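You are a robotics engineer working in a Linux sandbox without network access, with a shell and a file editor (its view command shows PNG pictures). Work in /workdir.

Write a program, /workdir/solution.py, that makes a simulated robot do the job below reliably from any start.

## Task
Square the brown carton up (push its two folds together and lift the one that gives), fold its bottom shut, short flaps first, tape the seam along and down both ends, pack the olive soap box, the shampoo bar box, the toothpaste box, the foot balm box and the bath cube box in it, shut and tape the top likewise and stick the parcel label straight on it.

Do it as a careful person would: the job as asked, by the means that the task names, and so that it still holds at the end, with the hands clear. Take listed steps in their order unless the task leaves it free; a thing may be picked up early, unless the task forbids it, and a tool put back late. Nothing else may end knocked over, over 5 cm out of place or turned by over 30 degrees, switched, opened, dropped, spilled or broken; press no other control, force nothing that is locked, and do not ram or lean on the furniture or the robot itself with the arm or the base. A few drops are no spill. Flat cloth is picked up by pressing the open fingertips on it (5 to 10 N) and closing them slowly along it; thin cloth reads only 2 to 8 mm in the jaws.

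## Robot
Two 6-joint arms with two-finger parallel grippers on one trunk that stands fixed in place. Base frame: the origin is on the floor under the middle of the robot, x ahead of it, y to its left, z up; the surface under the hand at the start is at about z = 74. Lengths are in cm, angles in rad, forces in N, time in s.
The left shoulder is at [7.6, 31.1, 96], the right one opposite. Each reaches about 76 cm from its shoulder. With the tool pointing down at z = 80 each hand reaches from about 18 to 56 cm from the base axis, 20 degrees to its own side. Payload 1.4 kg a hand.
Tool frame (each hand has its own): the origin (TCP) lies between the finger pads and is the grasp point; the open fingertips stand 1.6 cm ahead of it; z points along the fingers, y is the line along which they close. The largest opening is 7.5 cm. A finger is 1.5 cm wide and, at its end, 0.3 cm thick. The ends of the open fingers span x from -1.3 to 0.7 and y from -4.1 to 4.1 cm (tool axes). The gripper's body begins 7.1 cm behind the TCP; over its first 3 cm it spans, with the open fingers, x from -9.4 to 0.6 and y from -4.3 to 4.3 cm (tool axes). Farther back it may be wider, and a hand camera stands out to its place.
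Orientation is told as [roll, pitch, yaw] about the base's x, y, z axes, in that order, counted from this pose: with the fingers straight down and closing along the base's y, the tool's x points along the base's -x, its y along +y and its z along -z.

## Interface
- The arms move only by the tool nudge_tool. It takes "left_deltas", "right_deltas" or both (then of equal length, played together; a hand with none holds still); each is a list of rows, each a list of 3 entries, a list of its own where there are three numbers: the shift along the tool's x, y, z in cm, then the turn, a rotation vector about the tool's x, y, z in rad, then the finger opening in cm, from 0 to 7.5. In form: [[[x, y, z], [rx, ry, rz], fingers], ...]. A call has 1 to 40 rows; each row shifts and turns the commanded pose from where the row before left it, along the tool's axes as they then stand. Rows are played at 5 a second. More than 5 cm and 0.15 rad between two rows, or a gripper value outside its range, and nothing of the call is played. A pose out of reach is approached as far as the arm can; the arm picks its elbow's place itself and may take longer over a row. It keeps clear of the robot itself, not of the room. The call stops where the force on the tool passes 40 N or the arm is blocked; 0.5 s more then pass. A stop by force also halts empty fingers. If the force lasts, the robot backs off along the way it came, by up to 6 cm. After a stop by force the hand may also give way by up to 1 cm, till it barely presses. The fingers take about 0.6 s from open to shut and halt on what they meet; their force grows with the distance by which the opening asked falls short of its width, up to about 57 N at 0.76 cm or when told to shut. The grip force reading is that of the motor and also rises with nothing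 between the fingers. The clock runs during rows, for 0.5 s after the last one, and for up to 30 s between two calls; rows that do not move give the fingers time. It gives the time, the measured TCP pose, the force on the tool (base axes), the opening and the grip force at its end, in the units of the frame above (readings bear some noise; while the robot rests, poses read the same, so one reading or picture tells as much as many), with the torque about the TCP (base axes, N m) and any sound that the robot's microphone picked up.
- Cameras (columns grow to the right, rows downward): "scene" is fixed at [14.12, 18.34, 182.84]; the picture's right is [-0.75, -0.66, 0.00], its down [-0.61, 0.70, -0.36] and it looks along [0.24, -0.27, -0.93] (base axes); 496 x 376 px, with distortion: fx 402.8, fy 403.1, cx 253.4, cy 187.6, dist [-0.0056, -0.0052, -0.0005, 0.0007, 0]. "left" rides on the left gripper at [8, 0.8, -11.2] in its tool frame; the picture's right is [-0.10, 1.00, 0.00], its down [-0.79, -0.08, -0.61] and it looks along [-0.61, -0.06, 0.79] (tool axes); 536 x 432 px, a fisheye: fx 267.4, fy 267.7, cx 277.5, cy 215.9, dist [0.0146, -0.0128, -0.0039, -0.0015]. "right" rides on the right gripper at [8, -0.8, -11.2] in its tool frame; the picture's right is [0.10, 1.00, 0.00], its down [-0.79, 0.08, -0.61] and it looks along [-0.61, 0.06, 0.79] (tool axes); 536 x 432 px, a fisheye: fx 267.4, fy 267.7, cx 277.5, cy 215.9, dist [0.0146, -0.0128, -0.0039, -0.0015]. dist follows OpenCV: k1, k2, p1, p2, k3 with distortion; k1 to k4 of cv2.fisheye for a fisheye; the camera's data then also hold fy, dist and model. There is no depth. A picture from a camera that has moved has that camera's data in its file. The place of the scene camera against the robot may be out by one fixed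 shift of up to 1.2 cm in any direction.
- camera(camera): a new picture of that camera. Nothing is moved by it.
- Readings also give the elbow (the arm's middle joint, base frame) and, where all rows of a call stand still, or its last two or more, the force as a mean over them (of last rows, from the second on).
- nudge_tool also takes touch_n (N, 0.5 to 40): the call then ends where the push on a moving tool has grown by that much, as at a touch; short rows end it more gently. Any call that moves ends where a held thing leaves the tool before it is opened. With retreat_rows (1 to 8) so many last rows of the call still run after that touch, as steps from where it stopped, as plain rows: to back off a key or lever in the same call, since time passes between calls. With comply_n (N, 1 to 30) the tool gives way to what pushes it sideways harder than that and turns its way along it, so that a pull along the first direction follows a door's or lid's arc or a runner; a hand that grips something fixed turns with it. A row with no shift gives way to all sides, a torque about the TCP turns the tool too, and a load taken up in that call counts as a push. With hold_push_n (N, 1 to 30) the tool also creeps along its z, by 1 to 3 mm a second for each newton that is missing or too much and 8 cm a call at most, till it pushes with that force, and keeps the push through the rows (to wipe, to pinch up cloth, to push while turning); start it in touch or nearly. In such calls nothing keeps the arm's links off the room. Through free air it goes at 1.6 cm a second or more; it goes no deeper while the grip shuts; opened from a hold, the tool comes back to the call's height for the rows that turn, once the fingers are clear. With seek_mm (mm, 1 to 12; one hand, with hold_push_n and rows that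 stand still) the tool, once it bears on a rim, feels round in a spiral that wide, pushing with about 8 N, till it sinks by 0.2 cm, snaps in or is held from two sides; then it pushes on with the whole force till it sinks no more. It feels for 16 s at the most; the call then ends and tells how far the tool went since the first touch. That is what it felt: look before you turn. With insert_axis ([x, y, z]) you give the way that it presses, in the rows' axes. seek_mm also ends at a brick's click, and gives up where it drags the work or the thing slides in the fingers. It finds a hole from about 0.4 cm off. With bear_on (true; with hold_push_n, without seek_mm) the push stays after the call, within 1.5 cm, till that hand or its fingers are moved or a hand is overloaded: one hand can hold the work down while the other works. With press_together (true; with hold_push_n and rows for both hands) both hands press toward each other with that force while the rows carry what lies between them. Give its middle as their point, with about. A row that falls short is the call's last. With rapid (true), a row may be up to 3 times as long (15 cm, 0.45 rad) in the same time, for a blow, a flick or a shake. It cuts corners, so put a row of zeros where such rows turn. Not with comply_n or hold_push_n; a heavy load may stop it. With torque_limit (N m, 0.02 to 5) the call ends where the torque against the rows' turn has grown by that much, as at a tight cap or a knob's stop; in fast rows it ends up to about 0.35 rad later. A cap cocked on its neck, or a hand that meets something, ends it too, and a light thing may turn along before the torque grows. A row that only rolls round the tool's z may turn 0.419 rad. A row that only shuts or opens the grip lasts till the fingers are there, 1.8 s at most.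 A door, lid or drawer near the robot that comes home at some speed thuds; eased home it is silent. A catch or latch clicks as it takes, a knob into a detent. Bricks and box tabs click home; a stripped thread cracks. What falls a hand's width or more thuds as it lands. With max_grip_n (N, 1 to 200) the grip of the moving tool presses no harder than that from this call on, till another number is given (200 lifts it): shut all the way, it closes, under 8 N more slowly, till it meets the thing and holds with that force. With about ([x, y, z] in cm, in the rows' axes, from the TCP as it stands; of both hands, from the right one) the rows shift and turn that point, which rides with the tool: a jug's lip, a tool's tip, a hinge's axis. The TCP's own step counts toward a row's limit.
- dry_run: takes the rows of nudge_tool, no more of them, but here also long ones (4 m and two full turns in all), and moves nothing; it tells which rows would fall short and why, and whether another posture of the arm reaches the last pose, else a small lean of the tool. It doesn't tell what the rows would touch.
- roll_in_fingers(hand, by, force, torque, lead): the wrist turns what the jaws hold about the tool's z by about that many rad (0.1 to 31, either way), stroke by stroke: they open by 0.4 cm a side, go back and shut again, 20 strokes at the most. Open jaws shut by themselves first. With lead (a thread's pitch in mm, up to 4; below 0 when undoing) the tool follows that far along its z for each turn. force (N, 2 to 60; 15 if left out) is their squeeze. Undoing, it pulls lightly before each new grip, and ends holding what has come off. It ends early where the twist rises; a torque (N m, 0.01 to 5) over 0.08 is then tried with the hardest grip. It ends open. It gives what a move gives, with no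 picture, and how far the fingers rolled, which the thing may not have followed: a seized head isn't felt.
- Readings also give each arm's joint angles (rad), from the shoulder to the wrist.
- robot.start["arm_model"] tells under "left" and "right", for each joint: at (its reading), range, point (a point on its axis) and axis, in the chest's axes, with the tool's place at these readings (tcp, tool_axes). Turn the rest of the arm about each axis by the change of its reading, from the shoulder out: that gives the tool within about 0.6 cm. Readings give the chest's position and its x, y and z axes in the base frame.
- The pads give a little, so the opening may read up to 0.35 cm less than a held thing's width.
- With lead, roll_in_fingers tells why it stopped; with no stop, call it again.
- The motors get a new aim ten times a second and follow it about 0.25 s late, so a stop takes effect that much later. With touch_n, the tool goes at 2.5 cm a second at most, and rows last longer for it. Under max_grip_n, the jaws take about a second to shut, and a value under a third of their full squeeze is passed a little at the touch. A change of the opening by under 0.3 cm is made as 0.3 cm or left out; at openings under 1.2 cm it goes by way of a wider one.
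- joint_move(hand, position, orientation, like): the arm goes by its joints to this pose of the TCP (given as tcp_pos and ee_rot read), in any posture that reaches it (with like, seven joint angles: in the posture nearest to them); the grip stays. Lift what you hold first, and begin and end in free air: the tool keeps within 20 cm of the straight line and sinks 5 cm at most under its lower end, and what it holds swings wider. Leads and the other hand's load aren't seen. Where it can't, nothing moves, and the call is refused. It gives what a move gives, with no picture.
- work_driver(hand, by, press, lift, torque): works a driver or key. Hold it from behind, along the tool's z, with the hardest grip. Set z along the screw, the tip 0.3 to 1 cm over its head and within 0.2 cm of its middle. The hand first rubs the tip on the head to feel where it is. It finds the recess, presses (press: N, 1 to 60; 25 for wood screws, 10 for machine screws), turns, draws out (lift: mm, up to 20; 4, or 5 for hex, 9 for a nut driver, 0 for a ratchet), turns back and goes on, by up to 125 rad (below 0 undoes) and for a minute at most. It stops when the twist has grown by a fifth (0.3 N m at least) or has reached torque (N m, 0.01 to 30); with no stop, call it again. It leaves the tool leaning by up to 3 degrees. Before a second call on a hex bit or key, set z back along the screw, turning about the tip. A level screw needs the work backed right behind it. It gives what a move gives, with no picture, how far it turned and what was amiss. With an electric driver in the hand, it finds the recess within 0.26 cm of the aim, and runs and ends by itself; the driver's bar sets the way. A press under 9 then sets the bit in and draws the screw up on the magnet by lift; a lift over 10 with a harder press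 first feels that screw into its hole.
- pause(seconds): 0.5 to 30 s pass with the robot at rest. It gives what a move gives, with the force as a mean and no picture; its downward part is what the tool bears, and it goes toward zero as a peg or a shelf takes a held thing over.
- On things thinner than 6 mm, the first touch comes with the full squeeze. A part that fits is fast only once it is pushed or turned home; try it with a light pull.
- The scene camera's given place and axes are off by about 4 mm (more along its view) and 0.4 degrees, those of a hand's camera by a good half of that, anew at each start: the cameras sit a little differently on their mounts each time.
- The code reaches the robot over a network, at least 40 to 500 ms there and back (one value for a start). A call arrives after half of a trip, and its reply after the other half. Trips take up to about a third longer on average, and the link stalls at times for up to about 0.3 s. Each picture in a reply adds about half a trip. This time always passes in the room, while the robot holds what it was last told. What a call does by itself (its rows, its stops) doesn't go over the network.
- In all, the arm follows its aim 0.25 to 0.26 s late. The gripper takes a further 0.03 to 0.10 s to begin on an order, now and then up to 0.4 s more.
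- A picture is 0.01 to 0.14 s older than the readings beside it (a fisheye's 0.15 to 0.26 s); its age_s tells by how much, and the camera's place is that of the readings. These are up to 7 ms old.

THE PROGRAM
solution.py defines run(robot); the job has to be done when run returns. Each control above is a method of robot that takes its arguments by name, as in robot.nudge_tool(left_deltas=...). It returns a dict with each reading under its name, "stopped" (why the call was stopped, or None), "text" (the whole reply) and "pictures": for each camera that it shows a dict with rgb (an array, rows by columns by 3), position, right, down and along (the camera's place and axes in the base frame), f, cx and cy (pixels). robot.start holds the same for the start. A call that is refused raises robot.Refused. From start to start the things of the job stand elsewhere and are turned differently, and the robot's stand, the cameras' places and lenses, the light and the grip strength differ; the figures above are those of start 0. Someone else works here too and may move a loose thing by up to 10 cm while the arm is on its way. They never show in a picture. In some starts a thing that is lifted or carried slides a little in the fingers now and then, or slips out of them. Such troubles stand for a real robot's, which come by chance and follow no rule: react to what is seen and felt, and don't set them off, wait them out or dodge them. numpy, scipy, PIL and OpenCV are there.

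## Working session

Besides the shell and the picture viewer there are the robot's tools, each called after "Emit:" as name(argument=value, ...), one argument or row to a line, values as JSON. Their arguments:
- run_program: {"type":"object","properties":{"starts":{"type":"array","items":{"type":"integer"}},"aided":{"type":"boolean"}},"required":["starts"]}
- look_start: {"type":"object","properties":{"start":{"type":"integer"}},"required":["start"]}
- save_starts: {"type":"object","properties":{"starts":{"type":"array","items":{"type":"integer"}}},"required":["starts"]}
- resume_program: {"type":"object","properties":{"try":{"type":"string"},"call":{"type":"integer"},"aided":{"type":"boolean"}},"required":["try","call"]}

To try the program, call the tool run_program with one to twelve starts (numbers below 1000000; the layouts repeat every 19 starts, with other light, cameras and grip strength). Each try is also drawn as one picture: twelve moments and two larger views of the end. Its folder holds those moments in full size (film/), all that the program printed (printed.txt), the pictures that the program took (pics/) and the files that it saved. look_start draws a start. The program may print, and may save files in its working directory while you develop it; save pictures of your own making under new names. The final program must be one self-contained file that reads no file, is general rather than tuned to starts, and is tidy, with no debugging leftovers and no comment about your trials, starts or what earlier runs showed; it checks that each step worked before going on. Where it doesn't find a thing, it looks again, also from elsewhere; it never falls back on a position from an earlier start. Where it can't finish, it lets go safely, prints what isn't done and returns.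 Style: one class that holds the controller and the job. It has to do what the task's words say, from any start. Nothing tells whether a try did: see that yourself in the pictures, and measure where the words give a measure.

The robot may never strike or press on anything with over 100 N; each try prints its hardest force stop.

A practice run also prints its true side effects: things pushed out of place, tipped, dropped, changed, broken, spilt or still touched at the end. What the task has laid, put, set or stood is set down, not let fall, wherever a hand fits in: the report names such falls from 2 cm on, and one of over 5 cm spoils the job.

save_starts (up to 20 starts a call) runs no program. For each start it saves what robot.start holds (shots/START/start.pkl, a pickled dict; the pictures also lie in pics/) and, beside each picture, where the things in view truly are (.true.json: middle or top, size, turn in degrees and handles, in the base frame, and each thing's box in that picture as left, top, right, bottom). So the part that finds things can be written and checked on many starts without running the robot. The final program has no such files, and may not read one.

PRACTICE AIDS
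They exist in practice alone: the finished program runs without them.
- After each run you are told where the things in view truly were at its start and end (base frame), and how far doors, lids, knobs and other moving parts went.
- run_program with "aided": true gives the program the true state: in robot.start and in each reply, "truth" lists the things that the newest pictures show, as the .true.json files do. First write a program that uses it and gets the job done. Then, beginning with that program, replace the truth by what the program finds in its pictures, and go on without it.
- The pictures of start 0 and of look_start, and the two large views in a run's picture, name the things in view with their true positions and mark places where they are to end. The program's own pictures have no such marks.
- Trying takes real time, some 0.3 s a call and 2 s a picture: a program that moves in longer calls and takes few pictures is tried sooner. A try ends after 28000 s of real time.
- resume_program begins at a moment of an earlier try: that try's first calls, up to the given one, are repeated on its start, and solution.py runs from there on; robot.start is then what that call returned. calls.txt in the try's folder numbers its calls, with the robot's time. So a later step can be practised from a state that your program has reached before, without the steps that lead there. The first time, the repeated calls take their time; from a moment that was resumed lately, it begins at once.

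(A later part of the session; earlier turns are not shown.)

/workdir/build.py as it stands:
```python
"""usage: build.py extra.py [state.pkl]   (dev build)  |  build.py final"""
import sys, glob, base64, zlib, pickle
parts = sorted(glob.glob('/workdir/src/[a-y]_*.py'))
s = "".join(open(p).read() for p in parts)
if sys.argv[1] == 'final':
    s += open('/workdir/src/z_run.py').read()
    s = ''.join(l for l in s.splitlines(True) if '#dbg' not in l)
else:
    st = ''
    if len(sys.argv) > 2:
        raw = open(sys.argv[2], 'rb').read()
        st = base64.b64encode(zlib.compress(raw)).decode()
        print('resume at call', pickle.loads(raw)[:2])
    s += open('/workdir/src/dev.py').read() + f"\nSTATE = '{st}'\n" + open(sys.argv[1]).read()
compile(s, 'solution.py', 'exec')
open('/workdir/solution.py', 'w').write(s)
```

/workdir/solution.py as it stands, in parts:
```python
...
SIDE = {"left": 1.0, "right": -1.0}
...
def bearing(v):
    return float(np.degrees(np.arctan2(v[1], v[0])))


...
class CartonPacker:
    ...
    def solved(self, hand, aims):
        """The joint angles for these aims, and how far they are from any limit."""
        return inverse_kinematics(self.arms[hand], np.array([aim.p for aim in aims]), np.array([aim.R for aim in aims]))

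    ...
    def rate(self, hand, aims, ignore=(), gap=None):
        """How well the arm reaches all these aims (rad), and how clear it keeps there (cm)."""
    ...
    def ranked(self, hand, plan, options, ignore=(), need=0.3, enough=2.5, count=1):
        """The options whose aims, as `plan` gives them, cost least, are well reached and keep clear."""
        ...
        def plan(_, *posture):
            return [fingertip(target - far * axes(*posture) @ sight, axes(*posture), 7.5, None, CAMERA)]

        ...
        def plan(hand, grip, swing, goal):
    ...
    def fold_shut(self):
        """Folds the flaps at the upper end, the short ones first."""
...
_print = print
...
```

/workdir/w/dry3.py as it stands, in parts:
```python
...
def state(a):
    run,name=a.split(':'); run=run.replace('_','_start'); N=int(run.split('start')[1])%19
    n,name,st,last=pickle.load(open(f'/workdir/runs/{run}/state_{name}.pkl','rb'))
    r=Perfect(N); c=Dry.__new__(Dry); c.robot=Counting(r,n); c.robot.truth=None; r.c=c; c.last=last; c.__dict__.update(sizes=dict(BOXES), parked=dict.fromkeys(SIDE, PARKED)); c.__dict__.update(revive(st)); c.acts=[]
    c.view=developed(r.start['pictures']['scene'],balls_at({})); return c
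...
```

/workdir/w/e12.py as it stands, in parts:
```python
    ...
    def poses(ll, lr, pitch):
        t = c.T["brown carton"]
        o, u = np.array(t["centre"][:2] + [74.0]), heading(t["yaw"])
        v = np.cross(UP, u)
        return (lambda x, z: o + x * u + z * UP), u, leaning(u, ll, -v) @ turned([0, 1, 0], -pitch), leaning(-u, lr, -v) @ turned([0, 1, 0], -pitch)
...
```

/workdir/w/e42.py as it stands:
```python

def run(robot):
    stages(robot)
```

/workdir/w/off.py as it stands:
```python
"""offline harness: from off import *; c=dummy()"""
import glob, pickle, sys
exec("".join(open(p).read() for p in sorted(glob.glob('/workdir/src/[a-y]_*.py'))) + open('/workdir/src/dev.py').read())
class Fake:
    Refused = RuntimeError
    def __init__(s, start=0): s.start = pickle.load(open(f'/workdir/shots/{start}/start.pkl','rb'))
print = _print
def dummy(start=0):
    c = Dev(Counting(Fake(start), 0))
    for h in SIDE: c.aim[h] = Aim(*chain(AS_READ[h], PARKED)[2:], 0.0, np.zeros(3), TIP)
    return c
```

```bash
cd /workdir; cat src/e_job.py
```

```text
    # ---------------------------------------------------------------- squaring and turning the carton

    @staticmethod
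    def site(name):
        return np.array(SITES[name][:2]), SITES[name][2]

    def is_at(self, name, cm=2.5, degrees=7):
        place, yaw = self.site(name)
        return (np.linalg.norm(self.carton.centre[:2] - place) < cm
                and abs(wrapped(bearing(self.carton.R[:, 0]) - yaw, 180)) < degrees)

    def note(self, tube):
        """Takes the carton to be there and in that shape."""
        self.carton, parts = tube, panels(tube)
        spread = (corners(parts) - tube.centre) @ tube.R
        low, high = spread.min(0), spread.max(0)
        self.blocks.update({"carton": [Block(tube.centre + tube.R @ (low + high) / 2, tube.R, (high - low) / 2)],
                            "walls": parts[:8], "short flaps": parts[8::2], "long flaps": parts[9::2]})

    def square_up(self):
        """Pushes the two folds together, lifts the right one and bends the walls up."""
        flat = self.carton
        u = flat.R[:, 0]
        v = np.cross(UP, u)
        fold = {hand: np.array([*(flat.centre - 19.5 * side * u)[:2], TABLE]) for hand, side in SIDE.items()}

        def prop(out, z=0.0, push=None, lean=30):
            return fingertip(fold["left"] - out * u + z * UP, leaning(u, lean, -v), 0.0, push)

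        def lifter(out, z, push=None, lean=18):
            return fingertip(fold["right"] + out * u + z * UP, leaning(-u, lean, -v), 0.0, push)

        def arc(angle, press, drive=3.0, radius=16.1):
            spoke = turned(v, -angle) @ u
            return lifter(radius * spoke @ u - 16.1, 0.3 + radius * spoke[2], drive * np.cross(spoke, v) - press * spoke)

        def bend(*steps):
            aims = [arc(*step) for step in steps]
            self.move(left=[prop(0, 0, max(-aim.push @ u, 2) * u - 1.5 * UP, np.interp(step[0], [55, 85], [30, 39]))
                            for step, aim in zip(steps, aims)], right=aims, step=1.5)

        def span():
            return np.linalg.norm(self.point("left") - self.point("right"))

        if min(self.rate("left", [prop(2.3)], ("table", *CARTON))[1], self.rate("right", [lifter(2.3, 0)], ("table", *CARTON))[1]) < 0:
            raise NoWay("there is no room for the hands at the carton's folds")
        self.approach(left=prop(2.5, 4), right=lifter(2.5, 4))
        for height, lean, force in ((0.72 - 0.1 * self.tries, 18, 24), (0.3, -12, 27), (0.85, 18, 27), (0.55, 18, 30), (0.0, -12, 30)):
            self.move(left=[prop(2.3, 0.5), prop(2.3, 0, -2 * UP)],
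                      right=[lifter(2.3, 0.5, None, lean), lifter(2.3, 0, -2 * UP, lean)], step=1.5)
            self.dbg_tips("floor", fold, u)  #dbg
            z = min(self.point("right")[2] - TABLE, 0.6) + height
            asked = z + 0.5
            for _ in range(3 if height else 0):
                self.move(right=lifter(2.3, asked, None, lean))
                error = self.point("right")[2] - TABLE - z
                if abs(error) < 0.08:
                    break
                asked -= error
            self.move(left=[prop(0, 0, -1.5 * UP), prop(0, 0, 6 * u - 1.5 * UP)],
                      right=[lifter(0, z, None, lean), lifter(0, z, -6 * u, lean)], step=0.8)
            apart = span()
            self.dbg_tips("met", fold, u)  #dbg
            if apart < 37.8:
                raise Trouble("a fingertip has missed the carton's fold")
            for hand in SIDE:
                fold[hand] += (self.point(hand) - fold[hand]) @ u * u
            self.move(left=[prop(0, 0, f * u - 1.5 * UP) for f in (12, force)],
                      right=[lifter(-0.2, z + h, -f * unit(39 * u + h * UP), lean) for f, h in ((12, 2), (force, 3.5))],
                      step=1.5, rest=2)
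            self.dbg_tips("pop", fold, u)  #dbg
            bend((25, 16, 1.5), (40, 10, 2.5))
            print("   span", F([apart, span()]))  #dbg
            if span() < apart - 5:
                raise Trouble("a fingertip has slipped off the carton's fold")
            if span() < apart - 1.2:
                break
            self.move(left=[prop(0, 0, 8 * u), prop(0, 0, 4 * u), prop(2, 1)],
                      right=[lifter(-0.3, 4, -8 * u), lifter(0, 0.6, -4 * u), lifter(2, 1.5)], step=1.5)
        else:
            raise Trouble("the carton does not open")
        bend((55, 8), (70, 8), (82, 8), (94, 8))
        self.wait(5)
        self.dbg("up")  #dbg
        bend((80, 4, 1.5), (65, 2, 0.5), (50, 0, 0), (40, 0, 0, 17.5))
        self.move(left=[prop(2, 0.5), prop(2.5, 4)], right=self.shifted("right", 4 * u + 3 * UP))
        centre = (fold["left"] + fold["right"]) / 2 + WIDE * (np.cos(np.radians(44)) - 1) * u
        self.note(on_table(flat._replace(centre=centre, shear=44.0)))

    def stand_up(self, place, yaw):
        """Takes the lying carton by the upper flap that is next to be shut, and stands it with that flap on top."""
        start, sag, ways = self.carton, 7.0, {}
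        upper = 1 if start.R[2, 1] > 0 else 3
        axis = start.R[:, 2]
        hinge = np.cross(axis, UP)
        pivot = np.array([*start.centre[:2], TABLE]) + ((corners(panels(start)) - start.centre) @ axis).min() * axis

        def carried(tilt, t=0.0, lift=0.0, swing=0.0, goal=place):
            raised = pivot + turned(hinge, tilt) @ (start.centre - pivot)
            R = turned(UP, t * swing) @ turned(hinge, tilt + (90 - tilt) * t) @ start.R
            return on_table(start._replace(centre=(1 - t) * raised + t * np.array([*goal, 0.0]), R=R), lift)

        def way(bend, swing, goal):
            stages = [(carried(share * (bend - sag)), share * sag) for share in (0, 0, 0.33, 0.67, 1)]
            stages += [(carried(bend - sag, t, lift, swing, goal), bent) for t, lift, bent in
                       ((0, 2.5, sag), *((t, 3.2, sag) for t in (0.2, 0.4, 0.6, 0.8)), (1, 2.2, sag), (1, 0, 2))]
            return [(side_of(tube, upper)[0], flap_of(tube, upper, -bent).R) for tube, bent in stages]

        def body_clears(along, sweep, bend, side):
            flap, balls = flap_of(start, upper), hand_balls(3.0)
            balls = balls[balls[:, 2] < -6]
            R = flap.R @ turned(AHEAD, sweep) @ frame(-UP, [0, side, 0])
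            centres = flap.centre + flap.R @ [0, along, 1.4] + balls[:, :3] @ np.array([R.T, (turned(hinge, bend) @ R).T])
            return min((block_distance(block, centres) - balls[:, 3]).min() for block in panels(start)[8:]) > 0.2

        def plan(hand, grip, swing, goal):
            along, sweep, bend, side = grip
            if (bend, swing, goal) not in ways:
                ways[bend, swing, goal] = way(bend, swing, goal)
            stages = ways[bend, swing, goal]
            gaps = [7.5, *(0.8 + 4.3 * np.sin(np.radians(share * bend)) for share in (1, 0.9, 0.55, 0.2)), *[0.0] * 7]
            aims = [Aim(crease + R @ [0, along, 5.3 + 0.1 * min(k, 4)],
                        stages[max(k, 4)][1] @ turned(AHEAD, sweep) @ frame(-UP, [0, side, 0]), gap)
                    for k, ((crease, R), gap) in enumerate(zip(stages, gaps))]
            return [aims[0]._replace(p=aims[0].p - 6 * aims[0].R[:, 2]), *aims, Aim(aims[-1].p + 4.5 * UP, aims[-1].R, 4.0)]

        swing = wrapped(yaw - bearing(start.R[:, 0]), 180)
        middle = (start.centre - side_of(start, upper)[0]) @ flap_of(start, upper).R[:, 1]
        goals = [(np.hypot(x, y) / 20, tuple(np.add(place, (x, y)))) for x, y in ((0, 0), (-3, 3), (-3, -3))
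                 if not x or self.table_margin([np.add(place, (x, y))]) > 10]
        grips = [(cost, grip) for cost, grip in
                 choices(graded((-7, -3.5, 0, 3.5, 7), middle, 8), graded(range(-60, 61, 15), 0, 120),
                         graded((10, 20, 30, 40, 50), 10, 20), graded((1, -1))) if body_clears(*grip)]
        options = choices(grips, graded((swing, swing / 2, swing - np.copysign(180, swing)), swing, 100), goals)
        hand, option = self.choose(SIDE, plan, options, "stand the carton up", ignore=CARTON)
        aims = plan(hand, *option)
        self.approach(**{hand: aims[0]})
        self.move(**{hand: aims[1]}, step=2.0)
        self.move(**{hand: aims[2]}, rest=1, max_grip_n=200)
        self.move(**{hand: aims[3:6]}, step=1.5)
        self.fingers(hand, 0.0, max_grip_n=40)
        self.dbg("gripped", hand)  #dbg
        if self.opening(hand) < 0.12:
            if start.shut and self.tries:
                self.note(start._replace(centre=start.centre + FLAP * axis, R=turned(start.R[:, 0], 180) @ start.R))
            raise Trouble("the carton's flap is not in the fingers")
        self.carrying[hand] = "carton", None
        self.move(**{hand: aims[6:-2]}, step=2.5, turn=0.09)
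        self.dbg("turned", hand)  #dbg
        self.carrying[hand] = None
        self.move(**{hand: aims[-2]}, step=0.8)
        self.dbg("down", hand)  #dbg
        self.fingers(hand, 4.0)
        self.move(**{hand: aims[-1]}, step=2.0)
        self.note(carried(0, 1, 0, *option[-2:]))

    def ends(self, tube, first=0):
        """Which of two facing sides of the carton each hand is to work on."""
        leftmost = max((first, first + 2), key=lambda k: side_of(tube, k)[0][1])
        return {"left": leftmost, "right": (leftmost + 2) % 4}

    def lead_by_flaps(self, short, *legs):
        """Takes the standing carton by two facing flaps through stages, and rests after each leg but the last."""
        start, stages = self.carton, [tube for leg in legs for tube in leg]
        sides = self.ends(stages[len(stages) // 2 - 1], 0 if short else 1)

        def plan(hand, side, sweep, bend, offset):
            def grasp(tube, gap, back=0.0):
                crease, (out, along, up) = side_of(tube, sides[hand])[0], flap_of(tube, sides[hand], -bend).R.T
                R = turned(along, 1.4 * back * (bend > 0)) @ turned(out, sweep) @ frame(-up, side * along)
                return Aim(crease + offset * along + 5.8 * up - bend * 0.1 * (gap > 0) * out + back * UP, R, gap)

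            return [grasp(start, 4.5, 4.8), grasp(start, 4.5), *(grasp(tube, 0.0) for tube in stages),
                    grasp(stages[-1], 3.2), grasp(stages[-1], 3.2, 4.8)]

        options = choices(graded((1, -1)), graded(range(-50, 51, 10), 0, 60), graded((0, 5, 10, 15), 0, 20),
                          graded((0,) if short else (-7, -3.5, 0, 3.5, 7), 0, 30))
        chosen = self.choose_pair(plan, options, "take the carton by its flaps", CARTON)
        aims = {hand: iter(plan(hand, *chosen[hand])) for hand in SIDE}

        def following(count):
            return {hand: list(itertools.islice(aims[hand], count)) for hand in SIDE}

        self.approach(**following(1))
        self.move(**following(1), step=2.0)
        self.move(**{hand: self.aim[hand]._replace(gap=0.0) for hand in SIDE}, rest=4, max_grip_n=45)
        self.dbg("gripped", *SIDE)  #dbg
        if min(self.opening(hand) for hand in SIDE) < 0.12:
            raise Trouble("the carton's flaps are not in the fingers")
        for leg in legs:
            self.move(**following(len(leg)), step=2.0, turn=0.08)
            self.dbg("led", *SIDE)  #dbg
            if leg is not legs[-1]:
                self.wait(10)
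        self.move(**following(1), rest=2)
        self.move(**following(1), step=2.0)
        self.note(stages[-1])

    def on_the_way(self, place, yaw, t, shear):
        """The standing carton, so far on its way to a place."""
        start = self.carton
        return start._replace(centre=(1 - t) * start.centre + t * np.array([*place, start.centre[2]]), shear=shear,
                              R=turned(UP, t * wrapped(yaw - bearing(start.R[:, 0]), 180)) @ start.R)

    def shear_square(self, place, yaw):
        """Bends the standing carton past square, so that it stays square, and sets it there."""
        shear = self.carton.shear
        most = 138 if shear < 90 else 65
        past = [self.on_the_way(place, yaw - 0.35 * (angle - 90), 1, angle) for angle in np.linspace(90, most, 3)]
        self.lead_by_flaps(True, [self.on_the_way(place, yaw, 0.5, (shear + 90) / 2), *past], past[1::-1])

    def swing_round(self, place, yaw):
        self.lead_by_flaps(False, [self.on_the_way(place, yaw, t, 90.0) for t in (0.25, 0.5, 0.75, 1)])

    def tip_over(self):
        """Lays the standing carton on its side: the left hand pushes, the right one stops its foot and lets it down."""
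        _, d, n = self.seam()
        start = self.carton
        shift = next((far for far in range(4, 11) if self.table_margin([(start.centre + (far - 21) * n)[:2]]) > 5.5), 11)
        half, height = WIDE + CARD, 2 * HINGE[1] + FLAP + CARD / 2
        foot = np.array([*start.centre[:2], TABLE]) + (shift - half) * n

        def tipped(angle):
            turn = turned(d, -angle)
            return start._replace(centre=foot + turn @ (start.centre + shift * n - foot), R=turn @ start.R)

        def stop(hand, spin, lean, sweep):
            R = tilted(spin, lean, sweep, n)
            return [fingertip(foot + along * n + z * UP, R, 0.0)
                    for along, z in ((-shift - 3.5, 4.0), (-shift - 2, 1.6), (-0.3, 1.6), (-4, 3.0))]

        def tip(hand, option, angle, off=0.0):
            spot = ((2 * half + 0.3 + off) * n + (height - 2.0) * UP if hand == "left" else
                    (2 * half - 4.5) * n + (height + 1.8 + off) * UP)
            return fingertip(foot + turned(d, -angle) @ spot, tilted(*option, -SIDE[hand] * n), 0.0)

        def plan(hand, *option):
            return [tip(hand, option, angle, 1.5) for angle in
                    ((0, 20, 35, 50, 50, 50) if hand == "left" else (20, 20, 35, 50, 70, 90))]

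        options = choices(graded(range(0, 360, 30)), graded(range(20, 71, 10), 50, 80), graded(range(-45, 46, 15), 0, 90))
        self.blocks["walls"] = [panels(tipped(17))[k] for k in range(12)]
        stopping = stop("right", *self.choose(["right"], lambda *o: stop(*o)[2:], options, "stop the carton's foot",
                                              ignore=("carton", "short flaps", "long flaps"), need=-0.5, enough=0.5)[1])
        self.note(start)
        chosen = self.choose_pair(plan, options, "tip the carton", CARTON, count=20)

        def both(*angles):
            return {hand: [tip(hand, chosen[hand], angle) for angle in angles] for hand in SIDE}

        self.approach(left=tip("left", chosen["left"], 0, 3.0), right=stopping[0])
        self.move(right=stopping[1:3], step=1.2)
        self.dbg("slid", "right")  #dbg
        self.move(left=both(0, 7, 14, 19)["left"], step=1.0)
        self.dbg("tilted", *SIDE)  #dbg
        self.note(tipped(19))
        self.move(right=stopping[3], step=2.0)
        self.travel(right=tip("right", chosen["right"], 19, 2.0), ignore=("carton",))
        self.move(**both(*range(22, 51, 7)), step=1.2)
        self.dbg("over", *SIDE)  #dbg
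        self.move(right=both(58, 66, 74, 82, 90)["right"], step=1.2)
        self.dbg("down", *SIDE)  #dbg
        self.note(on_table(tipped(90)))
        self.move(left=self.shifted("left", 4 * UP + 2 * n), right=self.shifted("right", 3 * UP - 1.5 * n))
```

```bash
cd /workdir; python3 build.py w/e42.py >/dev/null; cat w/dry3.py; cd w; timeout 500 python3 dry3.py 086_302:open "fold_shut()" -v 2>&1 | tail -30; grep -n "Trouble\|choose\|pair\|offsets" ../runs/086_start302/log.txt | cut -c1-220 | head -40
```

```text
"""dry3.py 077_223:p2,077_226:p2 'stage;stage' [-v] : plans from a real state"""
from dry2 import *
from off import _print
def state(a):
    run,name=a.split(':'); run=run.replace('_','_start'); N=int(run.split('start')[1])%19
    n,name,st,last=pickle.load(open(f'/workdir/runs/{run}/state_{name}.pkl','rb'))
    r=Perfect(N); c=Dry.__new__(Dry); c.robot=Counting(r,n); c.robot.truth=None; r.c=c; c.last=last; c.__dict__.update(sizes=dict(BOXES), parked=dict.fromkeys(SIDE, PARKED)); c.__dict__.update(revive(st)); c.acts=[]
    c.view=developed(r.start['pictures']['scene'],balls_at({})); return c
if __name__=="__main__":
  for a in sys.argv[1].split(','):
    t0=time.time(); c=state(a)
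    try:
        for st in sys.argv[2].split(";"): eval("c."+st)
        res="ok"
    except Trouble as e: res="TROUBLE "+st+" "+str(e)+" | "+" < ".join(f.name for f in traceback.extract_tb(e.__traceback__)[::-1][:4])
    _print(a,res,*c.acts,f"cpu={time.time()-t0:.0f}",flush=True)
   pair fold the short flaps -0.2 {'left': (180, 40, 0), 'right': (180, 40, 0)} ['(0.32 1.97)', '(0.21 1.97)']
       l: e=(-0.0 0.0 0.0) f=(0.0 4.0 -2.1) g=0.2 r: e=(-0.0 -0.0 -0.0) f=(-0.0 -4.0 -2.1) g=0.2 
086_302:open TROUBLE fold_shut() there is no way to take the carton by its flaps | choose_pair < lead_by_flaps < swing_round < bring_to cpu=7
21:   offsets (-0.4 -0.6 0.2 -1.0 0.7 0.7 -1.1 -0.2 0.7 0.4 -0.5 0.4) misses (1.9 1.6 1.2 1.4 2.2 1.5 1.4 1.4 1.5 2.7 1.8)
33:   offsets (0.6 -1.1 0.6 -0.5 0.8 -1.5 -0.7 -0.5 0.8 0.1 1.2 -0.5) misses (1.2 3.0 2.8 2.7 1.7 1.6 1.0 2.3 1.7 2.3 2.9)
44:   choose move the tape gun [(-0.0, 'right', (20, -1))]
49:   choose move the shampoo bar box [(-0.00, 'left', ((1, -20, 0, 0), ((46.0, 43.0, 75.5), 0), 180))]
55:   choose move the bath cube box [(-2.19, 'left', ((2, -50, 2.6, -15), ((61.0, 22.0, 75.5), 0), 0))]
60:   choose move the foot balm box [(-1.24, 'left', ((0, -50, 1.0, 0), ((34.0, 46.0, 75.5), 0), 180))]
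66:   pair slide the flat carton -0.3 {'left': (16, 180, 10, 0), 'right': (12, 180, 0, 0)} ['(0.30 1.03)', '(0.65 1.15)']
73:   pair slide the flat carton -0.33 {'left': (12, 180, 20, 0), 'right': (12, 180, 0, 0)} ['(0.51 0.91)', '(0.66 1.15)']
80:   pair slide the flat carton -0.33 {'left': (12, 180, 20, 0), 'right': (12, 180, 0, 0)} ['(0.51 0.91)', '(0.66 1.15)']
90:   pair slide the flat carton -0.33 {'left': (12, 180, 20, 0), 'right': (12, 180, 0, 0)} ['(0.51 0.91)', '(0.66 1.15)']
97:   pair slide the flat carton -0.33 {'left': (12, 180, 20, 0), 'right': (12, 180, 0, 0)} ['(0.50 0.91)', '(0.66 1.15)']
104:   pair slide the flat carton -0.33 {'left': (12, 180, 20, 0), 'right': (12, 180, 0, 0)} ['(0.51 0.91)', '(0.66 1.15)']
123:   choose stand the carton up [(-1.62, 'left', ((7, -60, 30, 1), 24.66928321367419, (41.0, -4.0))), (-3.97, 'right', ((0, 45, 50, -1), 12.334641606837096, (41.0, -4.0)))]
134:   pair take the carton by its flaps -1.01 {'left': (1, -30, 0, 0), 'right': (-1, 30, 0, 0)} ['(0.25 5.58)', '(0.37 5.94)']
147:   pair fold the short flaps -0.2 {'left': (180, 40, 0), 'right': (180, 40, 0)} ['(0.32 1.97)', '(0.21 1.97)']
152:!! TROUBLE fold1 183 there is no way to take the carton by its flaps | None | choose_pair < lead_by_flaps < swing_round < bring_to
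153:Trouble: there is no way to take the carton by its flaps.
162:   pair fold the short flaps -0.34 {'left': (180, 40, 0), 'right': (180, 40, 0)} ['(0.32 1.97)', '(0.20 1.91)']
167:!! TROUBLE fold1 191 there is no way to take the carton by its flaps | None | choose_pair < lead_by_flaps < swing_round < bring_to
168:Trouble: there is no way to take the carton by its flaps.
177:   pair fold the short flaps -1.71 {'left': (180, 40, 0), 'right': (165, 40, 0)} ['(0.32 1.93)', '(0.19 1.19)']
182:!! TROUBLE fold1 199 there is no way to take the carton by its flaps | None | choose_pair < lead_by_flaps < swing_round < bring_to
183:Trouble: there is no way to take the carton by its flaps.
192:   pair fold the short flaps -1.71 {'left': (180, 40, 0), 'right': (165, 40, 0)} ['(0.31 1.92)', '(0.19 1.19)']
197:!! TROUBLE fold1 207 there is no way to take the carton by its flaps | None | choose_pair < lead_by_flaps < swing_round < bring_to
198:Trouble: there is no way to take the carton by its flaps.
207:   pair fold the short flaps -1.71 {'left': (180, 40, 0), 'right': (165, 40, 0)} ['(0.31 1.91)', '(0.18 1.21)']
212:!! TROUBLE fold1 215 there is no way to take the carton by its flaps | None | choose_pair < lead_by_flaps < swing_round < bring_to
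213:Trouble: there is no way to take the carton by its flaps.
```

```bash
cd /workdir; cat src/f_flaps.py
```

```text
    # ---------------------------------------------------------------- shutting and taping

    def at_flap(self, k, posture, bent, push=0.0, off=0.0, along=0.0, outward=0.0):
        """The aim that has the shut fingertips on the outside of a flap that is bent in so far."""
        spin, lean, sweep = posture
        crease, out = side_of(self.carton, k)
        flap = flap_of(self.carton, k, bent).R
        lean = min(lean, np.interp(bent, [10, 90], [80, 25]) if k % 2 else 171 - bent)
        R = tilted(spin, lean, sweep * np.interp(bent, [60, 130], [1, 0.3]), -out)
        radius = np.interp(bent, [30, 90], [6.7, 5.7]) if k % 2 else 6.3
        edge = TIP + np.array([0.75, 0.3, 0.0]) * np.clip(-5 * flap[:, 0] @ R, -1, 1)
        spot = crease + radius * flap[:, 2] + (0.2 + off) * flap[:, 0] + along * self.seam()[1]
        return fingertip(spot, R, 0.0, outward * flap[:, 2] - push * flap[:, 0], edge)

    def on_flap(self, hand, k):
        """Where the fingertips are about a flap's crease (angle, distance), and how they push across and along it."""
        crease, out = side_of(self.carton, k)
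        off, force = self.point(hand, self.aim[hand].at) - crease, self.felt(hand, self.aim[hand].at)
        bent = np.degrees(np.arctan2(-off @ out, off[2]))
        flap = flap_of(self.carton, k, bent).R
        return bent, off @ flap[:, 2], -force @ flap[:, 0], force @ flap[:, 2]

    def folding(self, angles):
        """Flaps that go through these angles, for each side its own, as obstacles that give way to the fingertips."""
        ways = [[flap_of(self.carton, k, bent) for bent in way] for k, way in angles.items()]
        return [Block(np.array([[flap.centre - 2.0 * flap.R[:, 0]] for flap in way]),
                      np.array([flap.R for flap in way]), way[0].half) for way in ways]

    def shut_short_flaps(self, **last):
        """Pushes the short flaps in and creases them, each hand to its last angle."""
        tube, sides = self.carton, self.ends(self.carton)

        def way(hand, count):
            return np.minimum(np.linspace(0, max(last.values()), count), last[hand])

        def plan(hand, *posture):
            return [self.at_flap(sides[hand], posture, 0, 0, 3.0),
                    *(self.at_flap(sides[hand], posture, bent, 4.5) for bent in way(hand, 6))]

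        self.blocks["short flaps"] = self.folding({sides[hand]: [0, *way(hand, 6)] for hand in SIDE})
        try:
            chosen = self.choose_pair(plan, FLAP_POSTURES, "fold the short flaps", ("carton", "walls", *BOXES),
                                      need=1.0, enough=2.0, count=20)
        finally:
            self.note(tube)

        def both(steps):
            return {hand: [self.at_flap(sides[hand], chosen[hand], *step) for step in steps(hand)] for hand in SIDE}

        self.approach(**both(lambda hand: [(0, 0, 3.0)]))
        self.move(**both(lambda hand: [(bent, min(4.5, bent / 5)) for bent in way(hand, 12)]), step=1.3)
        self.dbg("pushed", *SIDE)  #dbg
        for hand in SIDE:
            bent, far = self.on_flap(hand, sides[hand])[:2]
            if bent < last[hand] - 25 or not 3.5 < far < 8.5:
                raise Trouble("a short flap does not go in")
        self.wait(10)
        self.move(**both(lambda hand: [(last[hand] - back, 0, off) for back, off in
                                       ((12, 0), (30, 0), (45, 0), (58, 0), (60, 2))]), step=2.0)
        flaps = {sides[hand]: 0.75 * (last[hand] - 25) for hand in SIDE}
        self.note(tube._replace(flaps=tuple(flaps.get(k, 0) for k in range(4))))

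    def pin_short_flap(self):
        """Presses the right short flap onto the boxes, hard enough to hold the carton still. Gives the way back."""
        top, d, across = self.seam()

        def plan(_, *posture):
            return [fingertip(top + along * d - 2.3 * across + z * UP, tilted(*posture, d), 0.0, -push * UP)
                    for along, z, push in ((-13, 6, 0), (-8.6, 4, 0), (-8.6, 0, 8), (-8.6, -1.2, 22))]

        self.blocks["long flaps"] += [flap_of(self.carton, self.ends(self.carton, 1)["left"], bent) for bent in (25, 50, 70, 90)]
        options = choices(graded(range(0, 360, 15)), graded(range(-20, 21, 10), 10, 100), graded(range(-20, 21, 10), 0, 50))
        aims = plan("right", *self.choose(["right"], plan, options, "hold the short flap down",
                                          ignore=("carton", "walls", "short flaps", *BOXES), enough=1.5)[1])
        self.approach(right=aims[0])
        self.move(right=aims[1:], step=1.5)
        self.dbg("pinned", "right")  #dbg
        if not -4.0 < self.point("right")[2] - top[2] < 0.2:
            raise Trouble("the short flap is not under the fingertips")
        return aims[1::-1]

    def slipperiness(self, hand, k, along, posture):
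        """How readily the fingertips slide on a long flap that they push, for the way the arm gives."""
        aim, flap = self.at_flap(k, posture, 15, 0, 0, along), flap_of(self.carton, k, 15).R
        levers = joint_torques(self.arms[hand], self.solved(hand, [aim])[0][0], aim.p + aim.R @ aim.at, flap[:, [2, 0]])
        give = levers.T @ (levers / STIFFNESS[:, None])
        steadiness = np.linalg.eigvalsh(np.linalg.pinv(give) + 1.25 * np.array([[0, 1], [1, 0]]))[0]
        return max(1.8 - steadiness, 0) + 5 * abs(give[0, 1])

    def fold_down(self, hands, alongs):
        """Pushes these hands' long flaps down and holds them, in steps from wherever the fingertips have got to.
        Gives the hands' ways back."""
        sides = self.ends(self.carton, 1)
        steps = [(0, 0, 3.0), (0, 0, 0), *((bent, 8.5, 0) for bent in (18, 36, 54, 72)), (90, 16, 0)]

        def aims(hand, option, *part):
            return [self.at_flap(sides[hand], option[1], *step[:3], option[0], *step[3:]) for step in part]

        def plan(hand, *option):
            return aims(hand, option, *steps)

        self.blocks["long flaps"] = self.folding({sides[hand]: [step[0] for step in steps] for hand in hands})
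        postures = choices(graded(range(0, 360, 20)), graded(range(40, 81, 10)), graded(range(-60, 61, 15), 0, 150))
        options = {hand: sorted((cost + self.slipperiness(hand, sides[hand], *option), option)
                                for cost, option in choices(alongs, postures)) for hand in hands}
        rules = dict(ignore=("carton", "walls", "short flaps", *BOXES), enough=2.0)
        try:
            if len(hands) == 2:
                chosen = self.choose_pair(plan, options, "fold the long flaps", need=1.0, count=30, **rules)
            else:
                chosen = dict([self.choose(hands, plan, options[hands[0]], "fold a long flap", **rules)])
        finally:
            self.note(self.carton)
        print("      slip", [F(self.slipperiness(h, sides[h], *o), 2) for h, o in chosen.items()])  #dbg
        (self.approach if len(hands) == 2 else self.travel)(**{hand: plan(hand, *chosen[hand])[0] for hand in hands})
        self.move(**{hand: aims(hand, chosen[hand], steps[1]) for hand in hands}, step=1.5)
        for _ in range(16):
            state = {hand: self.on_flap(hand, sides[hand]) for hand in hands}
            print("      flap", self.robot.n, *[F(s) for s in state.values()], self.truth(quiet=True) and self.flap_angles())  #dbg
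            least = min(bent for bent, *_ in state.values())
            if least > 74 or not all(3.0 < far < 8.8 for _, far, *_ in state.values()):
                break
            self.move(**{hand: aims(hand, chosen[hand], (least + 12, np.clip(push, 1, 11), 0, np.clip(outward, -2, 2)))
                         for hand, (_, _, push, outward) in state.items()}, step=1.5)
        ways = {hand: aims(hand, chosen[hand], (max(least - 8, 0), 2, 0), (max(least - 30, 0), 0, 0), (max(least - 40, 0), 0, 2))
                for hand in hands}
        for push in (16, 8) if least > 74 else ():
            if self.move(**{hand: aims(hand, chosen[hand], (90, 0.6 * push, 0), (90, push, 0)) for hand in hands}, step=1.5):
                break
        self.dbg("pushed", *hands)  #dbg
        state = {sides[hand]: self.on_flap(hand, sides[hand]) for hand in hands}
        down = [k for k, (bent, far, *_) in state.items() if 76 < bent < 108 and 3.0 < far < 8.8]
        flaps = [90 if down and not k % 2 else bent for k, bent in enumerate(self.carton.flaps)]
        for k in state:
            flaps[k] = 90 if k in down else max(flaps[k], 0.75 * (least - 25))
        self.note(self.carton._replace(flaps=tuple(flaps)))
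        if len(down) < len(hands):
            self.move(**ways, step=1.5)
            raise Trouble("a long flap does not go down")
        return ways

    def let_flaps_up(self):
        """Takes the long flaps that were held down to have sprung back."""
        self.note(self.carton._replace(flaps=tuple(min(bent, 50) if k % 2 else bent
                                                   for k, bent in enumerate(self.carton.flaps))))

    def shut_long_flaps(self):
        """Pushes the long flaps in. One that is part way in goes first and holds the carton for the other; so does
        the far one where a short flap stands up and has to be held down for it."""
        tube, sides = self.carton, self.ends(self.carton, 1)
        first = max(SIDE, key=lambda hand: tube.flaps[sides[hand]])
        beside = graded((-5, -3.5, -2), -5, 5)
        if tube.flaps[sides[first]] > 30:
            ways = self.fold_down([first], beside)
            ways.update(self.fold_down([OTHER[first]], beside))
        elif tube.shut:
            away = self.pin_short_flap()
            ways = self.fold_down(["left"], beside[:2])
            self.move(right=away, step=2.5)
            ways.update(self.fold_down(["right"], beside))
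        else:
            ways = self.fold_down(list(SIDE), graded((0,)))
        self.wait(2)
        self.move(**ways, step=2.0)
        self.let_flaps_up()

    def seam(self):
        """The middle of the shut carton's top, the way along the seam toward the left, and the way across it."""
        d = self.carton.R[:, 0] * np.sign(self.carton.R[1, 0])
        return self.carton.centre + (HINGE[1] + CARD / 2) * UP, d, np.cross(d, UP)

    def hold_seam(self):
        """Presses both long flaps down with the left hand's two fingers."""
        top, d, _ = self.seam()

        def plan(hand, slant):
            return [fingertip(top + 7.5 * d + z * UP, leaning(-d, slant, d), gap, -push * UP, np.array([0.4, 0.0, 1.6]))
                    for z, gap, push in ((9, 7.5, 0), (4.5, 7.5, 0), (2.8, 6.6, 8), (0.1, 5.6, 16))]

        option = self.choose(["left"], plan, choices(graded(range(0, 51, 10), 30, 40)), "hold the flaps down",
                             ignore=CARTON)[1]
        aims = plan("left", *option)
        self.approach(left=aims[0], ignore=("carton",))
        self.move(left=aims[1:], step=1.2, rest=2)
        if abs(self.point("left", aims[-1].at)[2] - top[2]) > 1.4:
            raise Trouble("the long flaps are not flat under the fingers")
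        self.note(self.carton._replace(flaps=(90, 90, 90, 90)))

    def roller(self, along, height, lean, forward=0.0, down=0.0, aside=0.0):
        """The aim that has the gun's roller there at the seam, its handle leaning forward, with that push."""
        top, d, across = self.seam()
        R = turned(d, 3.5) @ turned(across, -lean) @ np.column_stack([-UP, -d, -across])
        spot = top + along * d + height * UP + (aside + self.roller_offset) * across
        return self.gun_aim(spot - R @ GUN_ROLLER, R)._replace(push=forward * d - down * UP)

    def roll(self, *steps, step=1.5):
        """Takes the roller through these steps. Gives where it is then read: along the seam and over the top."""
        self.move(right=[self.roller(*s) for s in steps], step=step, turn=0.08)
        self.dbg_roller(steps[-1])  #dbg
        top, d, _ = self.seam()
        off = self.point("right", self.aim["right"].at) - top
        return off @ d, off[2]

    def roll_along(self, steps):
        """Takes the roller along the top, step by step, and back a little where no tape is heard to come off.
        Gives its height at the end."""
        k, silent, spare = 0, 0, 2
        while k < len(steps):
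            z = self.roll(steps[k])[1]
            if abs(z - steps[k][1]) > 1.5:
                raise Trouble("the roller does not stay on the carton's top")
            k, silent = k + 1, 0 if "rip" in self.last["text"] else silent + 1
            if silent == 3 and spare:
                k, silent, spare = max(k - 4, 0), -2, spare - 1
        return z

    def side_hold(self):
        """Aims for the left hand to press on the carton's top from the side, out of the gun's way."""
        top, d, across = self.seam()

        def plan(hand, along, spin, lean, sweep):
            R = tilted(spin, lean, sweep, -across)
            return [fingertip(top + along * d + 6.3 * across + z * UP, R, 0.0, -push * UP)
                    for z, push in ((3, 0), (0, 16))]

        later = self.solved("right", [self.roller(*s) for s in ((-2, 1.2, -5), (4, 1.2, 20), (10, 1.2, 42),
                                                                (13, -6, 50), (19, -6, 35))])[0]
        options = choices(graded((-3, 0, 3), 0, 20), graded(range(0, 360, 45)), graded(range(0, 46, 15), 30, 100),
                          graded(range(-45, 46, 15), 0, 100))
        found = self.ranked("left", plan, options, (*CARTON, "arm"), count=60)
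        if not found:
            raise Trouble("there is no way to hold the carton for the tape")
        return max(found, key=lambda f: f[0] + min(2.5, self.arms_apart(
            "right", later, self.solved("left", f[2])[0][1], None, 0.0).min()))[2]

    def tape(self):
        """Lays one strip up the right end, along the seam and down the left end, and pulls it off there."""
        d = self.seam()[1]
        end, leg = LONG + CARD + 1.2, 7.0
        self.roller_offset = 0.0
        steady = self.side_hold()
        self.travel(right=self.roller(-end - 3.5, 4, 8))
        self.hold_seam()
        self.dbg("hold", "left")  #dbg
        self.roll((-8, 4, -5), step=2.5)
        _, level = self.roll((-8, 3.5, -5, 0, 0, -5.5), (-8, 1.2, -5, 0, 3, -5.5))
        if not -0.2 < level < 2.6:
            raise Trouble("the roller does not find the carton's top")
        self.roll((-8, level + 2, -5, 0, 0, -5.5), (-end - 3.5, level + 2, 6), (-end - 3.5, level - leg, -5), step=2.0)
        wall, _ = self.roll((-end, level - leg, -5), (-end, level - leg, -5, 4.5))
        if abs(wall + end) > 2.5:
            raise Trouble("the roller does not find the carton's end")
        _, z = self.roll((wall, level - leg, -5, 7), (wall, level - 3.3, -5, 7, -1))
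        self.roll((wall, 2 * level - 5.3 - z, -5, 6.5, -1))
        wall = max(wall, self.roll((wall, level - 2, -5, 0.8))[0] + 0.25)
        for over in (0.7, 1.4, 2.1):
            along, z = self.roll((wall, level + over, -5, 0.5, -0.5), (wall + 1.9 + over / 2, level + over, -5, 0, -0.5))
            if along > wall + 1.6 and self.roll((along, level, -5, 0.5, 2), (along, level, -5, 0.8, 9))[1] > level - 1.2:
                break
            self.roll((wall - 1, level - 2, -5))
        else:
            raise Trouble("the roller does not get onto the carton")
        self.roll_along([(along, level, -5, 1.2, 11) for along in wall + np.linspace(3.5, 9.5, 5)])
        self.move(left=self.shifted("left", 3 * UP + 1 * d))
        self.travel(left=steady[0]._replace(gap=0.0))
        self.move(left=steady[1], step=1.2)
        self.dbg("steady", "left")  #dbg
        far = wall + 2 * end
        leans, presses = (-1, 4, 10, 17, 25, 33, 42, 50), (11, 11, 11, 10.5, 10, 9.5, 9, 7.5)
        level = self.roll_along([(along, level, lean, 1.2, press)
                                 for along, lean, press in zip(np.linspace(wall + 11, far - 4, 8), leans, presses)])
        for along in np.arange(far - 2.4, far + 3.5, 0.8):
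            wall, z = self.roll((along, level, 50, 1, 7))
            if z < level - 1.2:
                break
        else:
            raise Trouble("the roller does not get off the carton")
        self.roll((wall, z, 50), (wall, level - 2.6, 50))
        wall, _ = self.roll((wall - 1.5, level - 2.6, 50, -3, 0.8))
        self.roll((wall, level - 2.4, 50, -5, 0.8), (wall, level - leg - 0.6, 50, -5, 1))
        self.roll((wall, level - leg, 50), (wall + 1.5, level - leg, 40))
        for out in (3, 5, 7, 9, 11):
            self.roll((wall + out, level - leg + 0.3 * out, 30))
            if "snap" in self.last["text"]:
                break
        self.move(left=steady[0])

    def taped(self):
        """Whether tape shows along the whole seam and down both ends."""
        above = self.see_carton(*part_shut(self.carton))
        top, d, across = self.seam()

        def shows(view, stations):
            points = np.array(stations)[:, None] + np.linspace(-2, 2, 9)[:, None] * across
            tan = sampled(view.tint @ unit(TINTS["tape"]), project(view, points))
            print("      tape", F((tan > 0.62).sum(1), 0), F(np.sort(tan, 1)[:, -4], 2))  #dbg
            return bool(np.all((tan > 0.62).sum(1) >= 4))

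        if not shows(above, [top + along * d for along in range(-10, 11, 2)]):
            return False
        for hand, side in SIDE.items():
            edge = top + side * (LONG + CARD) * d
            if any(self.look_at(hand, edge - 4 * UP, far, face=side * d) for far in (24, 20, 28)):
                if not shows(self.look(hand), [edge - down * UP for down in (1.5, 2.5, 3.5)]):
                    return False
            self.park(hand)
        return True
```

```bash
cd /workdir/w; cat > /tmp/t1.py <<'EOF'
from dry3 import *
from off import _print
import solution as S
c=state("086_302:open")
orig=c.choose_pair
def cp(plan,options,what,ignore=(),count=12,**rules):
    if "by its flaps" in what:
        for h in SIDE:
            rs=[(c.rate(h,plan(h,*o),(*ignore,"arm")),cost,o) for cost,o in options]
            rs.sort(key=lambda r:-r[0][0])
            _print(h,[(round(float(r[0][0]),2),round(float(r[0][1]),1),r[2]) for r in rs[:6]])
            f=c.ranked(h,plan,options,(*ignore,"arm"),count=count)
            _print(h,len(f),[(round(a,2),b) for a,b,_ in f])
        _print({k:np.round(v,1) for k,v in c.poses.items()}, c.carton.centre, bearing(c.carton.R[:,0]))
    return orig(plan,options,what,ignore,count,**rules)
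c.choose_pair=cp
try: c.fold_shut()
except Trouble as e: _print(e)
EOF
PYTHONPATH=.:$PYTHONPATH python3 /tmp/t1.py
```

```text
left [(0.03, 5.0, (1, -50, 0, 7)), (-0.04, -99.0, (1, -50, 0, 3.5)), (-0.14, -99.0, (1, -50, 0, 0)), (-0.19, -99.0, (1, -40, 0, 7)), (-0.26, -99.0, (1, -50, 0, -3.5)), (-0.29, -99.0, (1, -40, 0, 3.5))]
left 0 []
right [(0.15, 5.2, (1, -10, 10, -7)), (0.13, 5.6, (1, -10, 15, -7)), (0.13, 5.0, (1, 0, 15, -3.5)), (0.1, 4.7, (1, -10, 5, -7)), (0.06, 4.6, (1, 0, 10, -3.5)), (0.05, 4.8, (1, -10, 5, -3.5))]
right 10 [(np.float64(-1.05), (1, 0, 5, 0)), (np.float64(-1.24), (1, -10, 5, -7)), (np.float64(-1.3), (1, -10, 10, -7)), (np.float64(-1.33), (1, -10, 5, -3.5)), (np.float64(-1.36), (1, 0, 15, -3.5)), (np.float64(-1.36), (1, 0, 10, 0)), (np.float64(-1.37), (1, 0, 10, -3.5)), (np.float64(-1.62), (1, -10, 15, -7)), (np.float64(-1.66), (1, -10, 10, -3.5)), (np.float64(-1.8), (1, 0, 15, -7))]
{'leaflet': array([75.3, -3.8, -0.8]), 'feeder': array([ 65.2, -35. ,   0.4]), 'gun': array([ 43.2, -48.8,  24.6]), 'flat': array([  44.6,  -12.2, -102.7]), 'olive soap box': array([36.6, 25.2, 98.2]), 'shampoo bar box': array([ 46.,  43., 108.]), 'toothpaste box': array([50.2, 26.3, 81.4]), 'foot balm box': array([  34. ,   46. , -150.3]), 'bath cube box': array([61. , 22. , -8.3])} [41.40387361 -4.32104377 87.1       ] -89.42500451301821
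there is no way to take the carton by its flaps
```

```bash
cd /workdir/w; cat > /tmp/t1.py <<'EOF'
from dry3 import *
from off import _print
import solution as S
c=state("086_302:open")
orig=c.choose_pair
def cp(plan,options,what,ignore=(),count=12,**rules):
    if "by its flaps" in what:
        for o in [(1,-50,0,7),(1,-60,0,7),(1,-70,0,7),(1,-60,0,3.5),(1,-50,0,9),(1,-60,0,9),(1,-60,0,0),(-1,50,0,7),(-1,-50,0,7)]:
            aims=plan("left",*o); q,m=c.solved("left",aims)
            _print(o,np.round(m,2),np.round(q[0],2),np.round(aims[0].p,1), np.round(aims[0].R[:,0],2),np.round(aims[0].R[:,2],2))
    return orig(plan,options,what,ignore,count,**rules)
c.choose_pair=cp
try: c.fold_shut()
except Trouble as e: _print(e)
EOF
PYTHONPATH=.:$PYTHONPATH python3 /tmp/t1.py; grep -h "pair take the carton" ../runs/086_start*/log.txt | cut -c1-200 | sed 's/pair take the carton by its flaps//' | head -60
```

```text
(1, -50, 0, 7) [0.03 0.26 0.66 0.77 0.85 0.88 0.88 0.88] [ 0.36  0.91  0.44  1.44  0.75 -1.05] [ 49.5   2.6 102.8] [-0.01  0.64 -0.77] [ 0.01 -0.77 -0.64]
(1, -60, 0, 7) [0.26 0.43 0.56 0.72 0.84 0.85 0.85 0.88] [ 0.32  0.72  0.87  1.09  0.59 -1.01] [ 49.5   2.6 102.8] [-0.01  0.5  -0.87] [ 0.01 -0.87 -0.5 ]
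(1, -70, 0, 7) [0.29 0.29 0.47 0.67 0.76 0.67 0.67 0.81] [ 0.28  0.62  1.15  0.76  0.43 -0.89] [ 49.5   2.6 102.8] [-0.    0.34 -0.94] [ 0.01 -0.94 -0.34]
(1, -60, 0, 3.5) [0.21 0.43 0.6  0.74 0.85 0.88 0.88 0.88] [ 0.38  0.76  0.82  1.03  0.62 -0.91] [ 49.5  -0.9 102.8] [-0.01  0.5  -0.87] [ 0.01 -0.87 -0.5 ]
(1, -50, 0, 9) [0.06 0.29 0.64 0.76 0.85 0.88 0.88 0.88] [ 0.32  0.86  0.53  1.43  0.74 -1.11] [ 49.5   4.6 102.8] [-0.01  0.64 -0.77] [ 0.01 -0.77 -0.64]
(1, -60, 0, 9) [0.27 0.42 0.54 0.7  0.84 0.78 0.78 0.87] [ 0.27  0.71  0.89  1.15  0.57 -1.07] [ 49.5   4.6 102.8] [-0.01  0.5  -0.87] [ 0.01 -0.87 -0.5 ]
(1, -60, 0, 0) [0.14 0.35 0.63 0.76 0.85 0.88 0.88 0.88] [ 0.45  0.83  0.71  1.    0.66 -0.82] [ 49.6  -4.4 102.8] [-0.01  0.5  -0.87] [ 0.01 -0.87 -0.5 ]
(-1, 50, 0, 7) [-1.48 -1.3  -1.27 -1.18 -1.06 -1.08 -1.08 -1.15] [0.68 1.16 0.23 2.44 2.19 2.46] [ 49.5   2.6 102.8] [ 0.01 -0.64 -0.77] [-0.01  0.77 -0.64]
(-1, -50, 0, 7) [ 0.12  0.12 -0.24 -0.56 -0.86 -1.01 -1.01 -1.01] [0.25 0.72 1.04 1.14 0.72 1.93] [ 49.5   2.6 102.8] [ 0.01 -0.64  0.77] [ 0.01 -0.77 -0.64]
there is no way to take the carton by its flaps
    -1.01 {'left': (1, -30, 0, 0), 'right': (-1, 30, 0, 0)} ['(0.25 5.58)', '(0.37 5.94)']
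    -1.0 {'left': (1, -30, 0, 0), 'right': (-1, 30, 0, 0)} ['(0.26 5.46)', '(0.37 5.95)']
    -3.36 {'left': (1, -50, 0, 7), 'right': (1, 10, 15, 0)} ['(0.11 5.61)', '(0.04 4.52)']
    -1.15 {'left': (1, -40, 0, 7), 'right': (1, 0, 5, 0)} ['(0.29 6.19)', '(0.37 5.92)']
    -1.88 {'left': (1, -50, 0, 0), 'right': (-1, 0, 0, 7)} ['(0.33 7.17)', '(0.05 4.89)']
    -0.88 {'left': (1, -20, 0, 0), 'right': (-1, 30, 0, 0)} ['(0.24 5.11)', '(0.35 5.90)']
    -3.27 {'left': (1, -50, 0, 7), 'right': (1, 0, 15, -3.5)} ['(0.21 5.73)', '(0.06 4.98)']
    -1.05 {'left': (1, -30, 0, 7), 'right': (1, 0, 5, 0)} ['(0.24 5.63)', '(0.38 5.96)']
    -1.74 {'left': (1, -40, 0, 0), 'right': (-1, 0, 0, 7)} ['(0.23 6.44)', '(0.06 5.00)']
    -1.0 {'left': (1, -30, 0, 0), 'right': (-1, 30, 0, 0)} ['(0.25 5.43)', '(0.39 5.92)']
    -3.95 {'left': (1, -50, 0, 7), 'right': (1, 10, 15, 0)} ['(0.05 5.18)', '(0.03 4.35)']
    -0.83 {'left': (1, -20, 0, 0), 'right': (-1, 30, 0, 0)} ['(0.27 5.14)', '(0.35 5.76)']
    -2.8 {'left': (1, -50, 0, 7), 'right': (1, 0, 15, -3.5)} ['(0.34 6.18)', '(0.11 4.91)']
    -0.5 {'left': (1, -10, 0, 7), 'right': (-1, 0, 0, 0)} ['(0.38 5.58)', '(0.23 5.16)']
    -0.5 {'left': (1, -10, 0, 7), 'right': (-1, 0, 0, 0)} ['(0.38 5.57)', '(0.23 5.16)']
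    -0.5 {'left': (1, -10, 0, 7), 'right': (-1, 0, 0, 0)} ['(0.39 5.60)', '(0.23 5.16)']
    -0.5 {'left': (1, -10, 0, 7), 'right': (-1, 0, 0, 0)} ['(0.40 5.64)', '(0.23 5.16)']
    -0.5 {'left': (1, -10, 0, 7), 'right': (-1, 0, 0, 0)} ['(0.42 5.75)', '(0.23 5.16)']
    -1.0 {'left': (1, -30, 0, 0), 'right': (-1, 30, 0, 0)} ['(0.25 5.53)', '(0.38 5.94)']
    -4.09 {'left': (1, -50, 0, 7), 'right': (1, 0, 15, -3.5)} ['(0.04 5.08)', '(0.11 4.93)']
    -1.19 {'left': (1, -40, 0, 7), 'right': (1, 0, 5, 0)} ['(0.24 5.96)', '(0.37 5.85)']
    -1.87 {'left': (1, -40, 0, 7), 'right': (1, 10, 5, 0)} ['(0.27 6.09)', '(0.11 5.14)']
    -0.71 {'left': (1, -20, 0, 0), 'right': (-1, 20, 0, 0)} ['(0.26 5.15)', '(0.24 5.09)']
    -2.1 {'left': (1, -50, 0, 7), 'right': (1, 0, 5, 0)} ['(0.26 5.69)', '(0.05 4.21)']
    -0.9 {'left': (1, -30, 0, 7), 'right': (1, -10, 0, 0)} ['(0.28 5.60)', '(0.26 5.17)']
    -1.55 {'left': (1, -40, 0, 7), 'right': (1, 10, 5, 0)} ['(0.47 6.41)', '(0.19 5.04)']
    -0.89 {'left': (1, -20, 0, 0), 'right': (-1, 30, 0, 0)} ['(0.23 5.05)', '(0.36 5.88)']
    -3.22 {'left': (1, -50, 0, 7), 'right': (1, 0, 15, -3.5)} ['(0.21 5.77)', '(0.10 4.82)']
    -1.15 {'left': (1, -40, 0, 3.5), 'right': (1, 0, 5, 3.5)} ['(0.31 6.33)', '(0.34 6.00)']
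    -1.86 {'left': (1, -40, 0, 7), 'right': (1, 10, 5, 0)} ['(0.40 6.34)', '(0.11 5.04)']
    -1.04 {'left': (1, -30, 0, 0), 'right': (-1, 30, 0, 0)} ['(0.24 5.45)', '(0.37 5.90)']
    -3.65 {'left': (1, -50, 0, 7), 'right': (1, 0, 10, -3.5)} ['(0.14 5.72)', '(0.04 4.60)']
    -1.15 {'left': (1, -40, 0, 7), 'right': (1, 0, 5, 0)} ['(0.31 6.23)', '(0.38 5.89)']
    -1.71 {'left': (1, -50, 0, 0), 'right': (-1, 0, 0, 7)} ['(0.34 7.19)', '(0.09 4.88)']
    -1.0 {'left': (1, -30, 0, 0), 'right': (-1, 30, 0, 0)} ['(0.29 5.63)', '(0.34 5.95)']
    -3.36 {'left': (1, -50, 0, 7), 'right': (1, 0, 15, -3.5)} ['(0.18 5.68)', '(0.08 5.00)']
    -1.15 {'left': (1, -40, 0, 3.5), 'right': (1, 0, 5, 3.5)} ['(0.28 6.29)', '(0.34 6.10)']
    -1.86 {'left': (1, -40, 0, 3.5), 'right': (-1, 0, 0, 7)} ['(0.31 6.43)', '(0.04 4.92)']
    -1.0 {'left': (1, -30, 0, 0), 'right': (-1, 30, 0, 0)} ['(0.33 5.79)', '(0.38 5.90)']
    -2.56 {'left': (1, -50, 0, 7), 'right': (1, 0, 10, 0)} ['(0.21 5.75)', '(0.04 4.74)']
    -1.13 {'left': (1, -40, 0, 3.5), 'right': (1, 0, 0, 7)} ['(0.28 6.28)', '(0.23 5.23)']
    -1.76 {'left': (1, -40, 0, 7), 'right': (1, 10, 5, 0)} ['(0.37 6.26)', '(0.14 4.94)']
```

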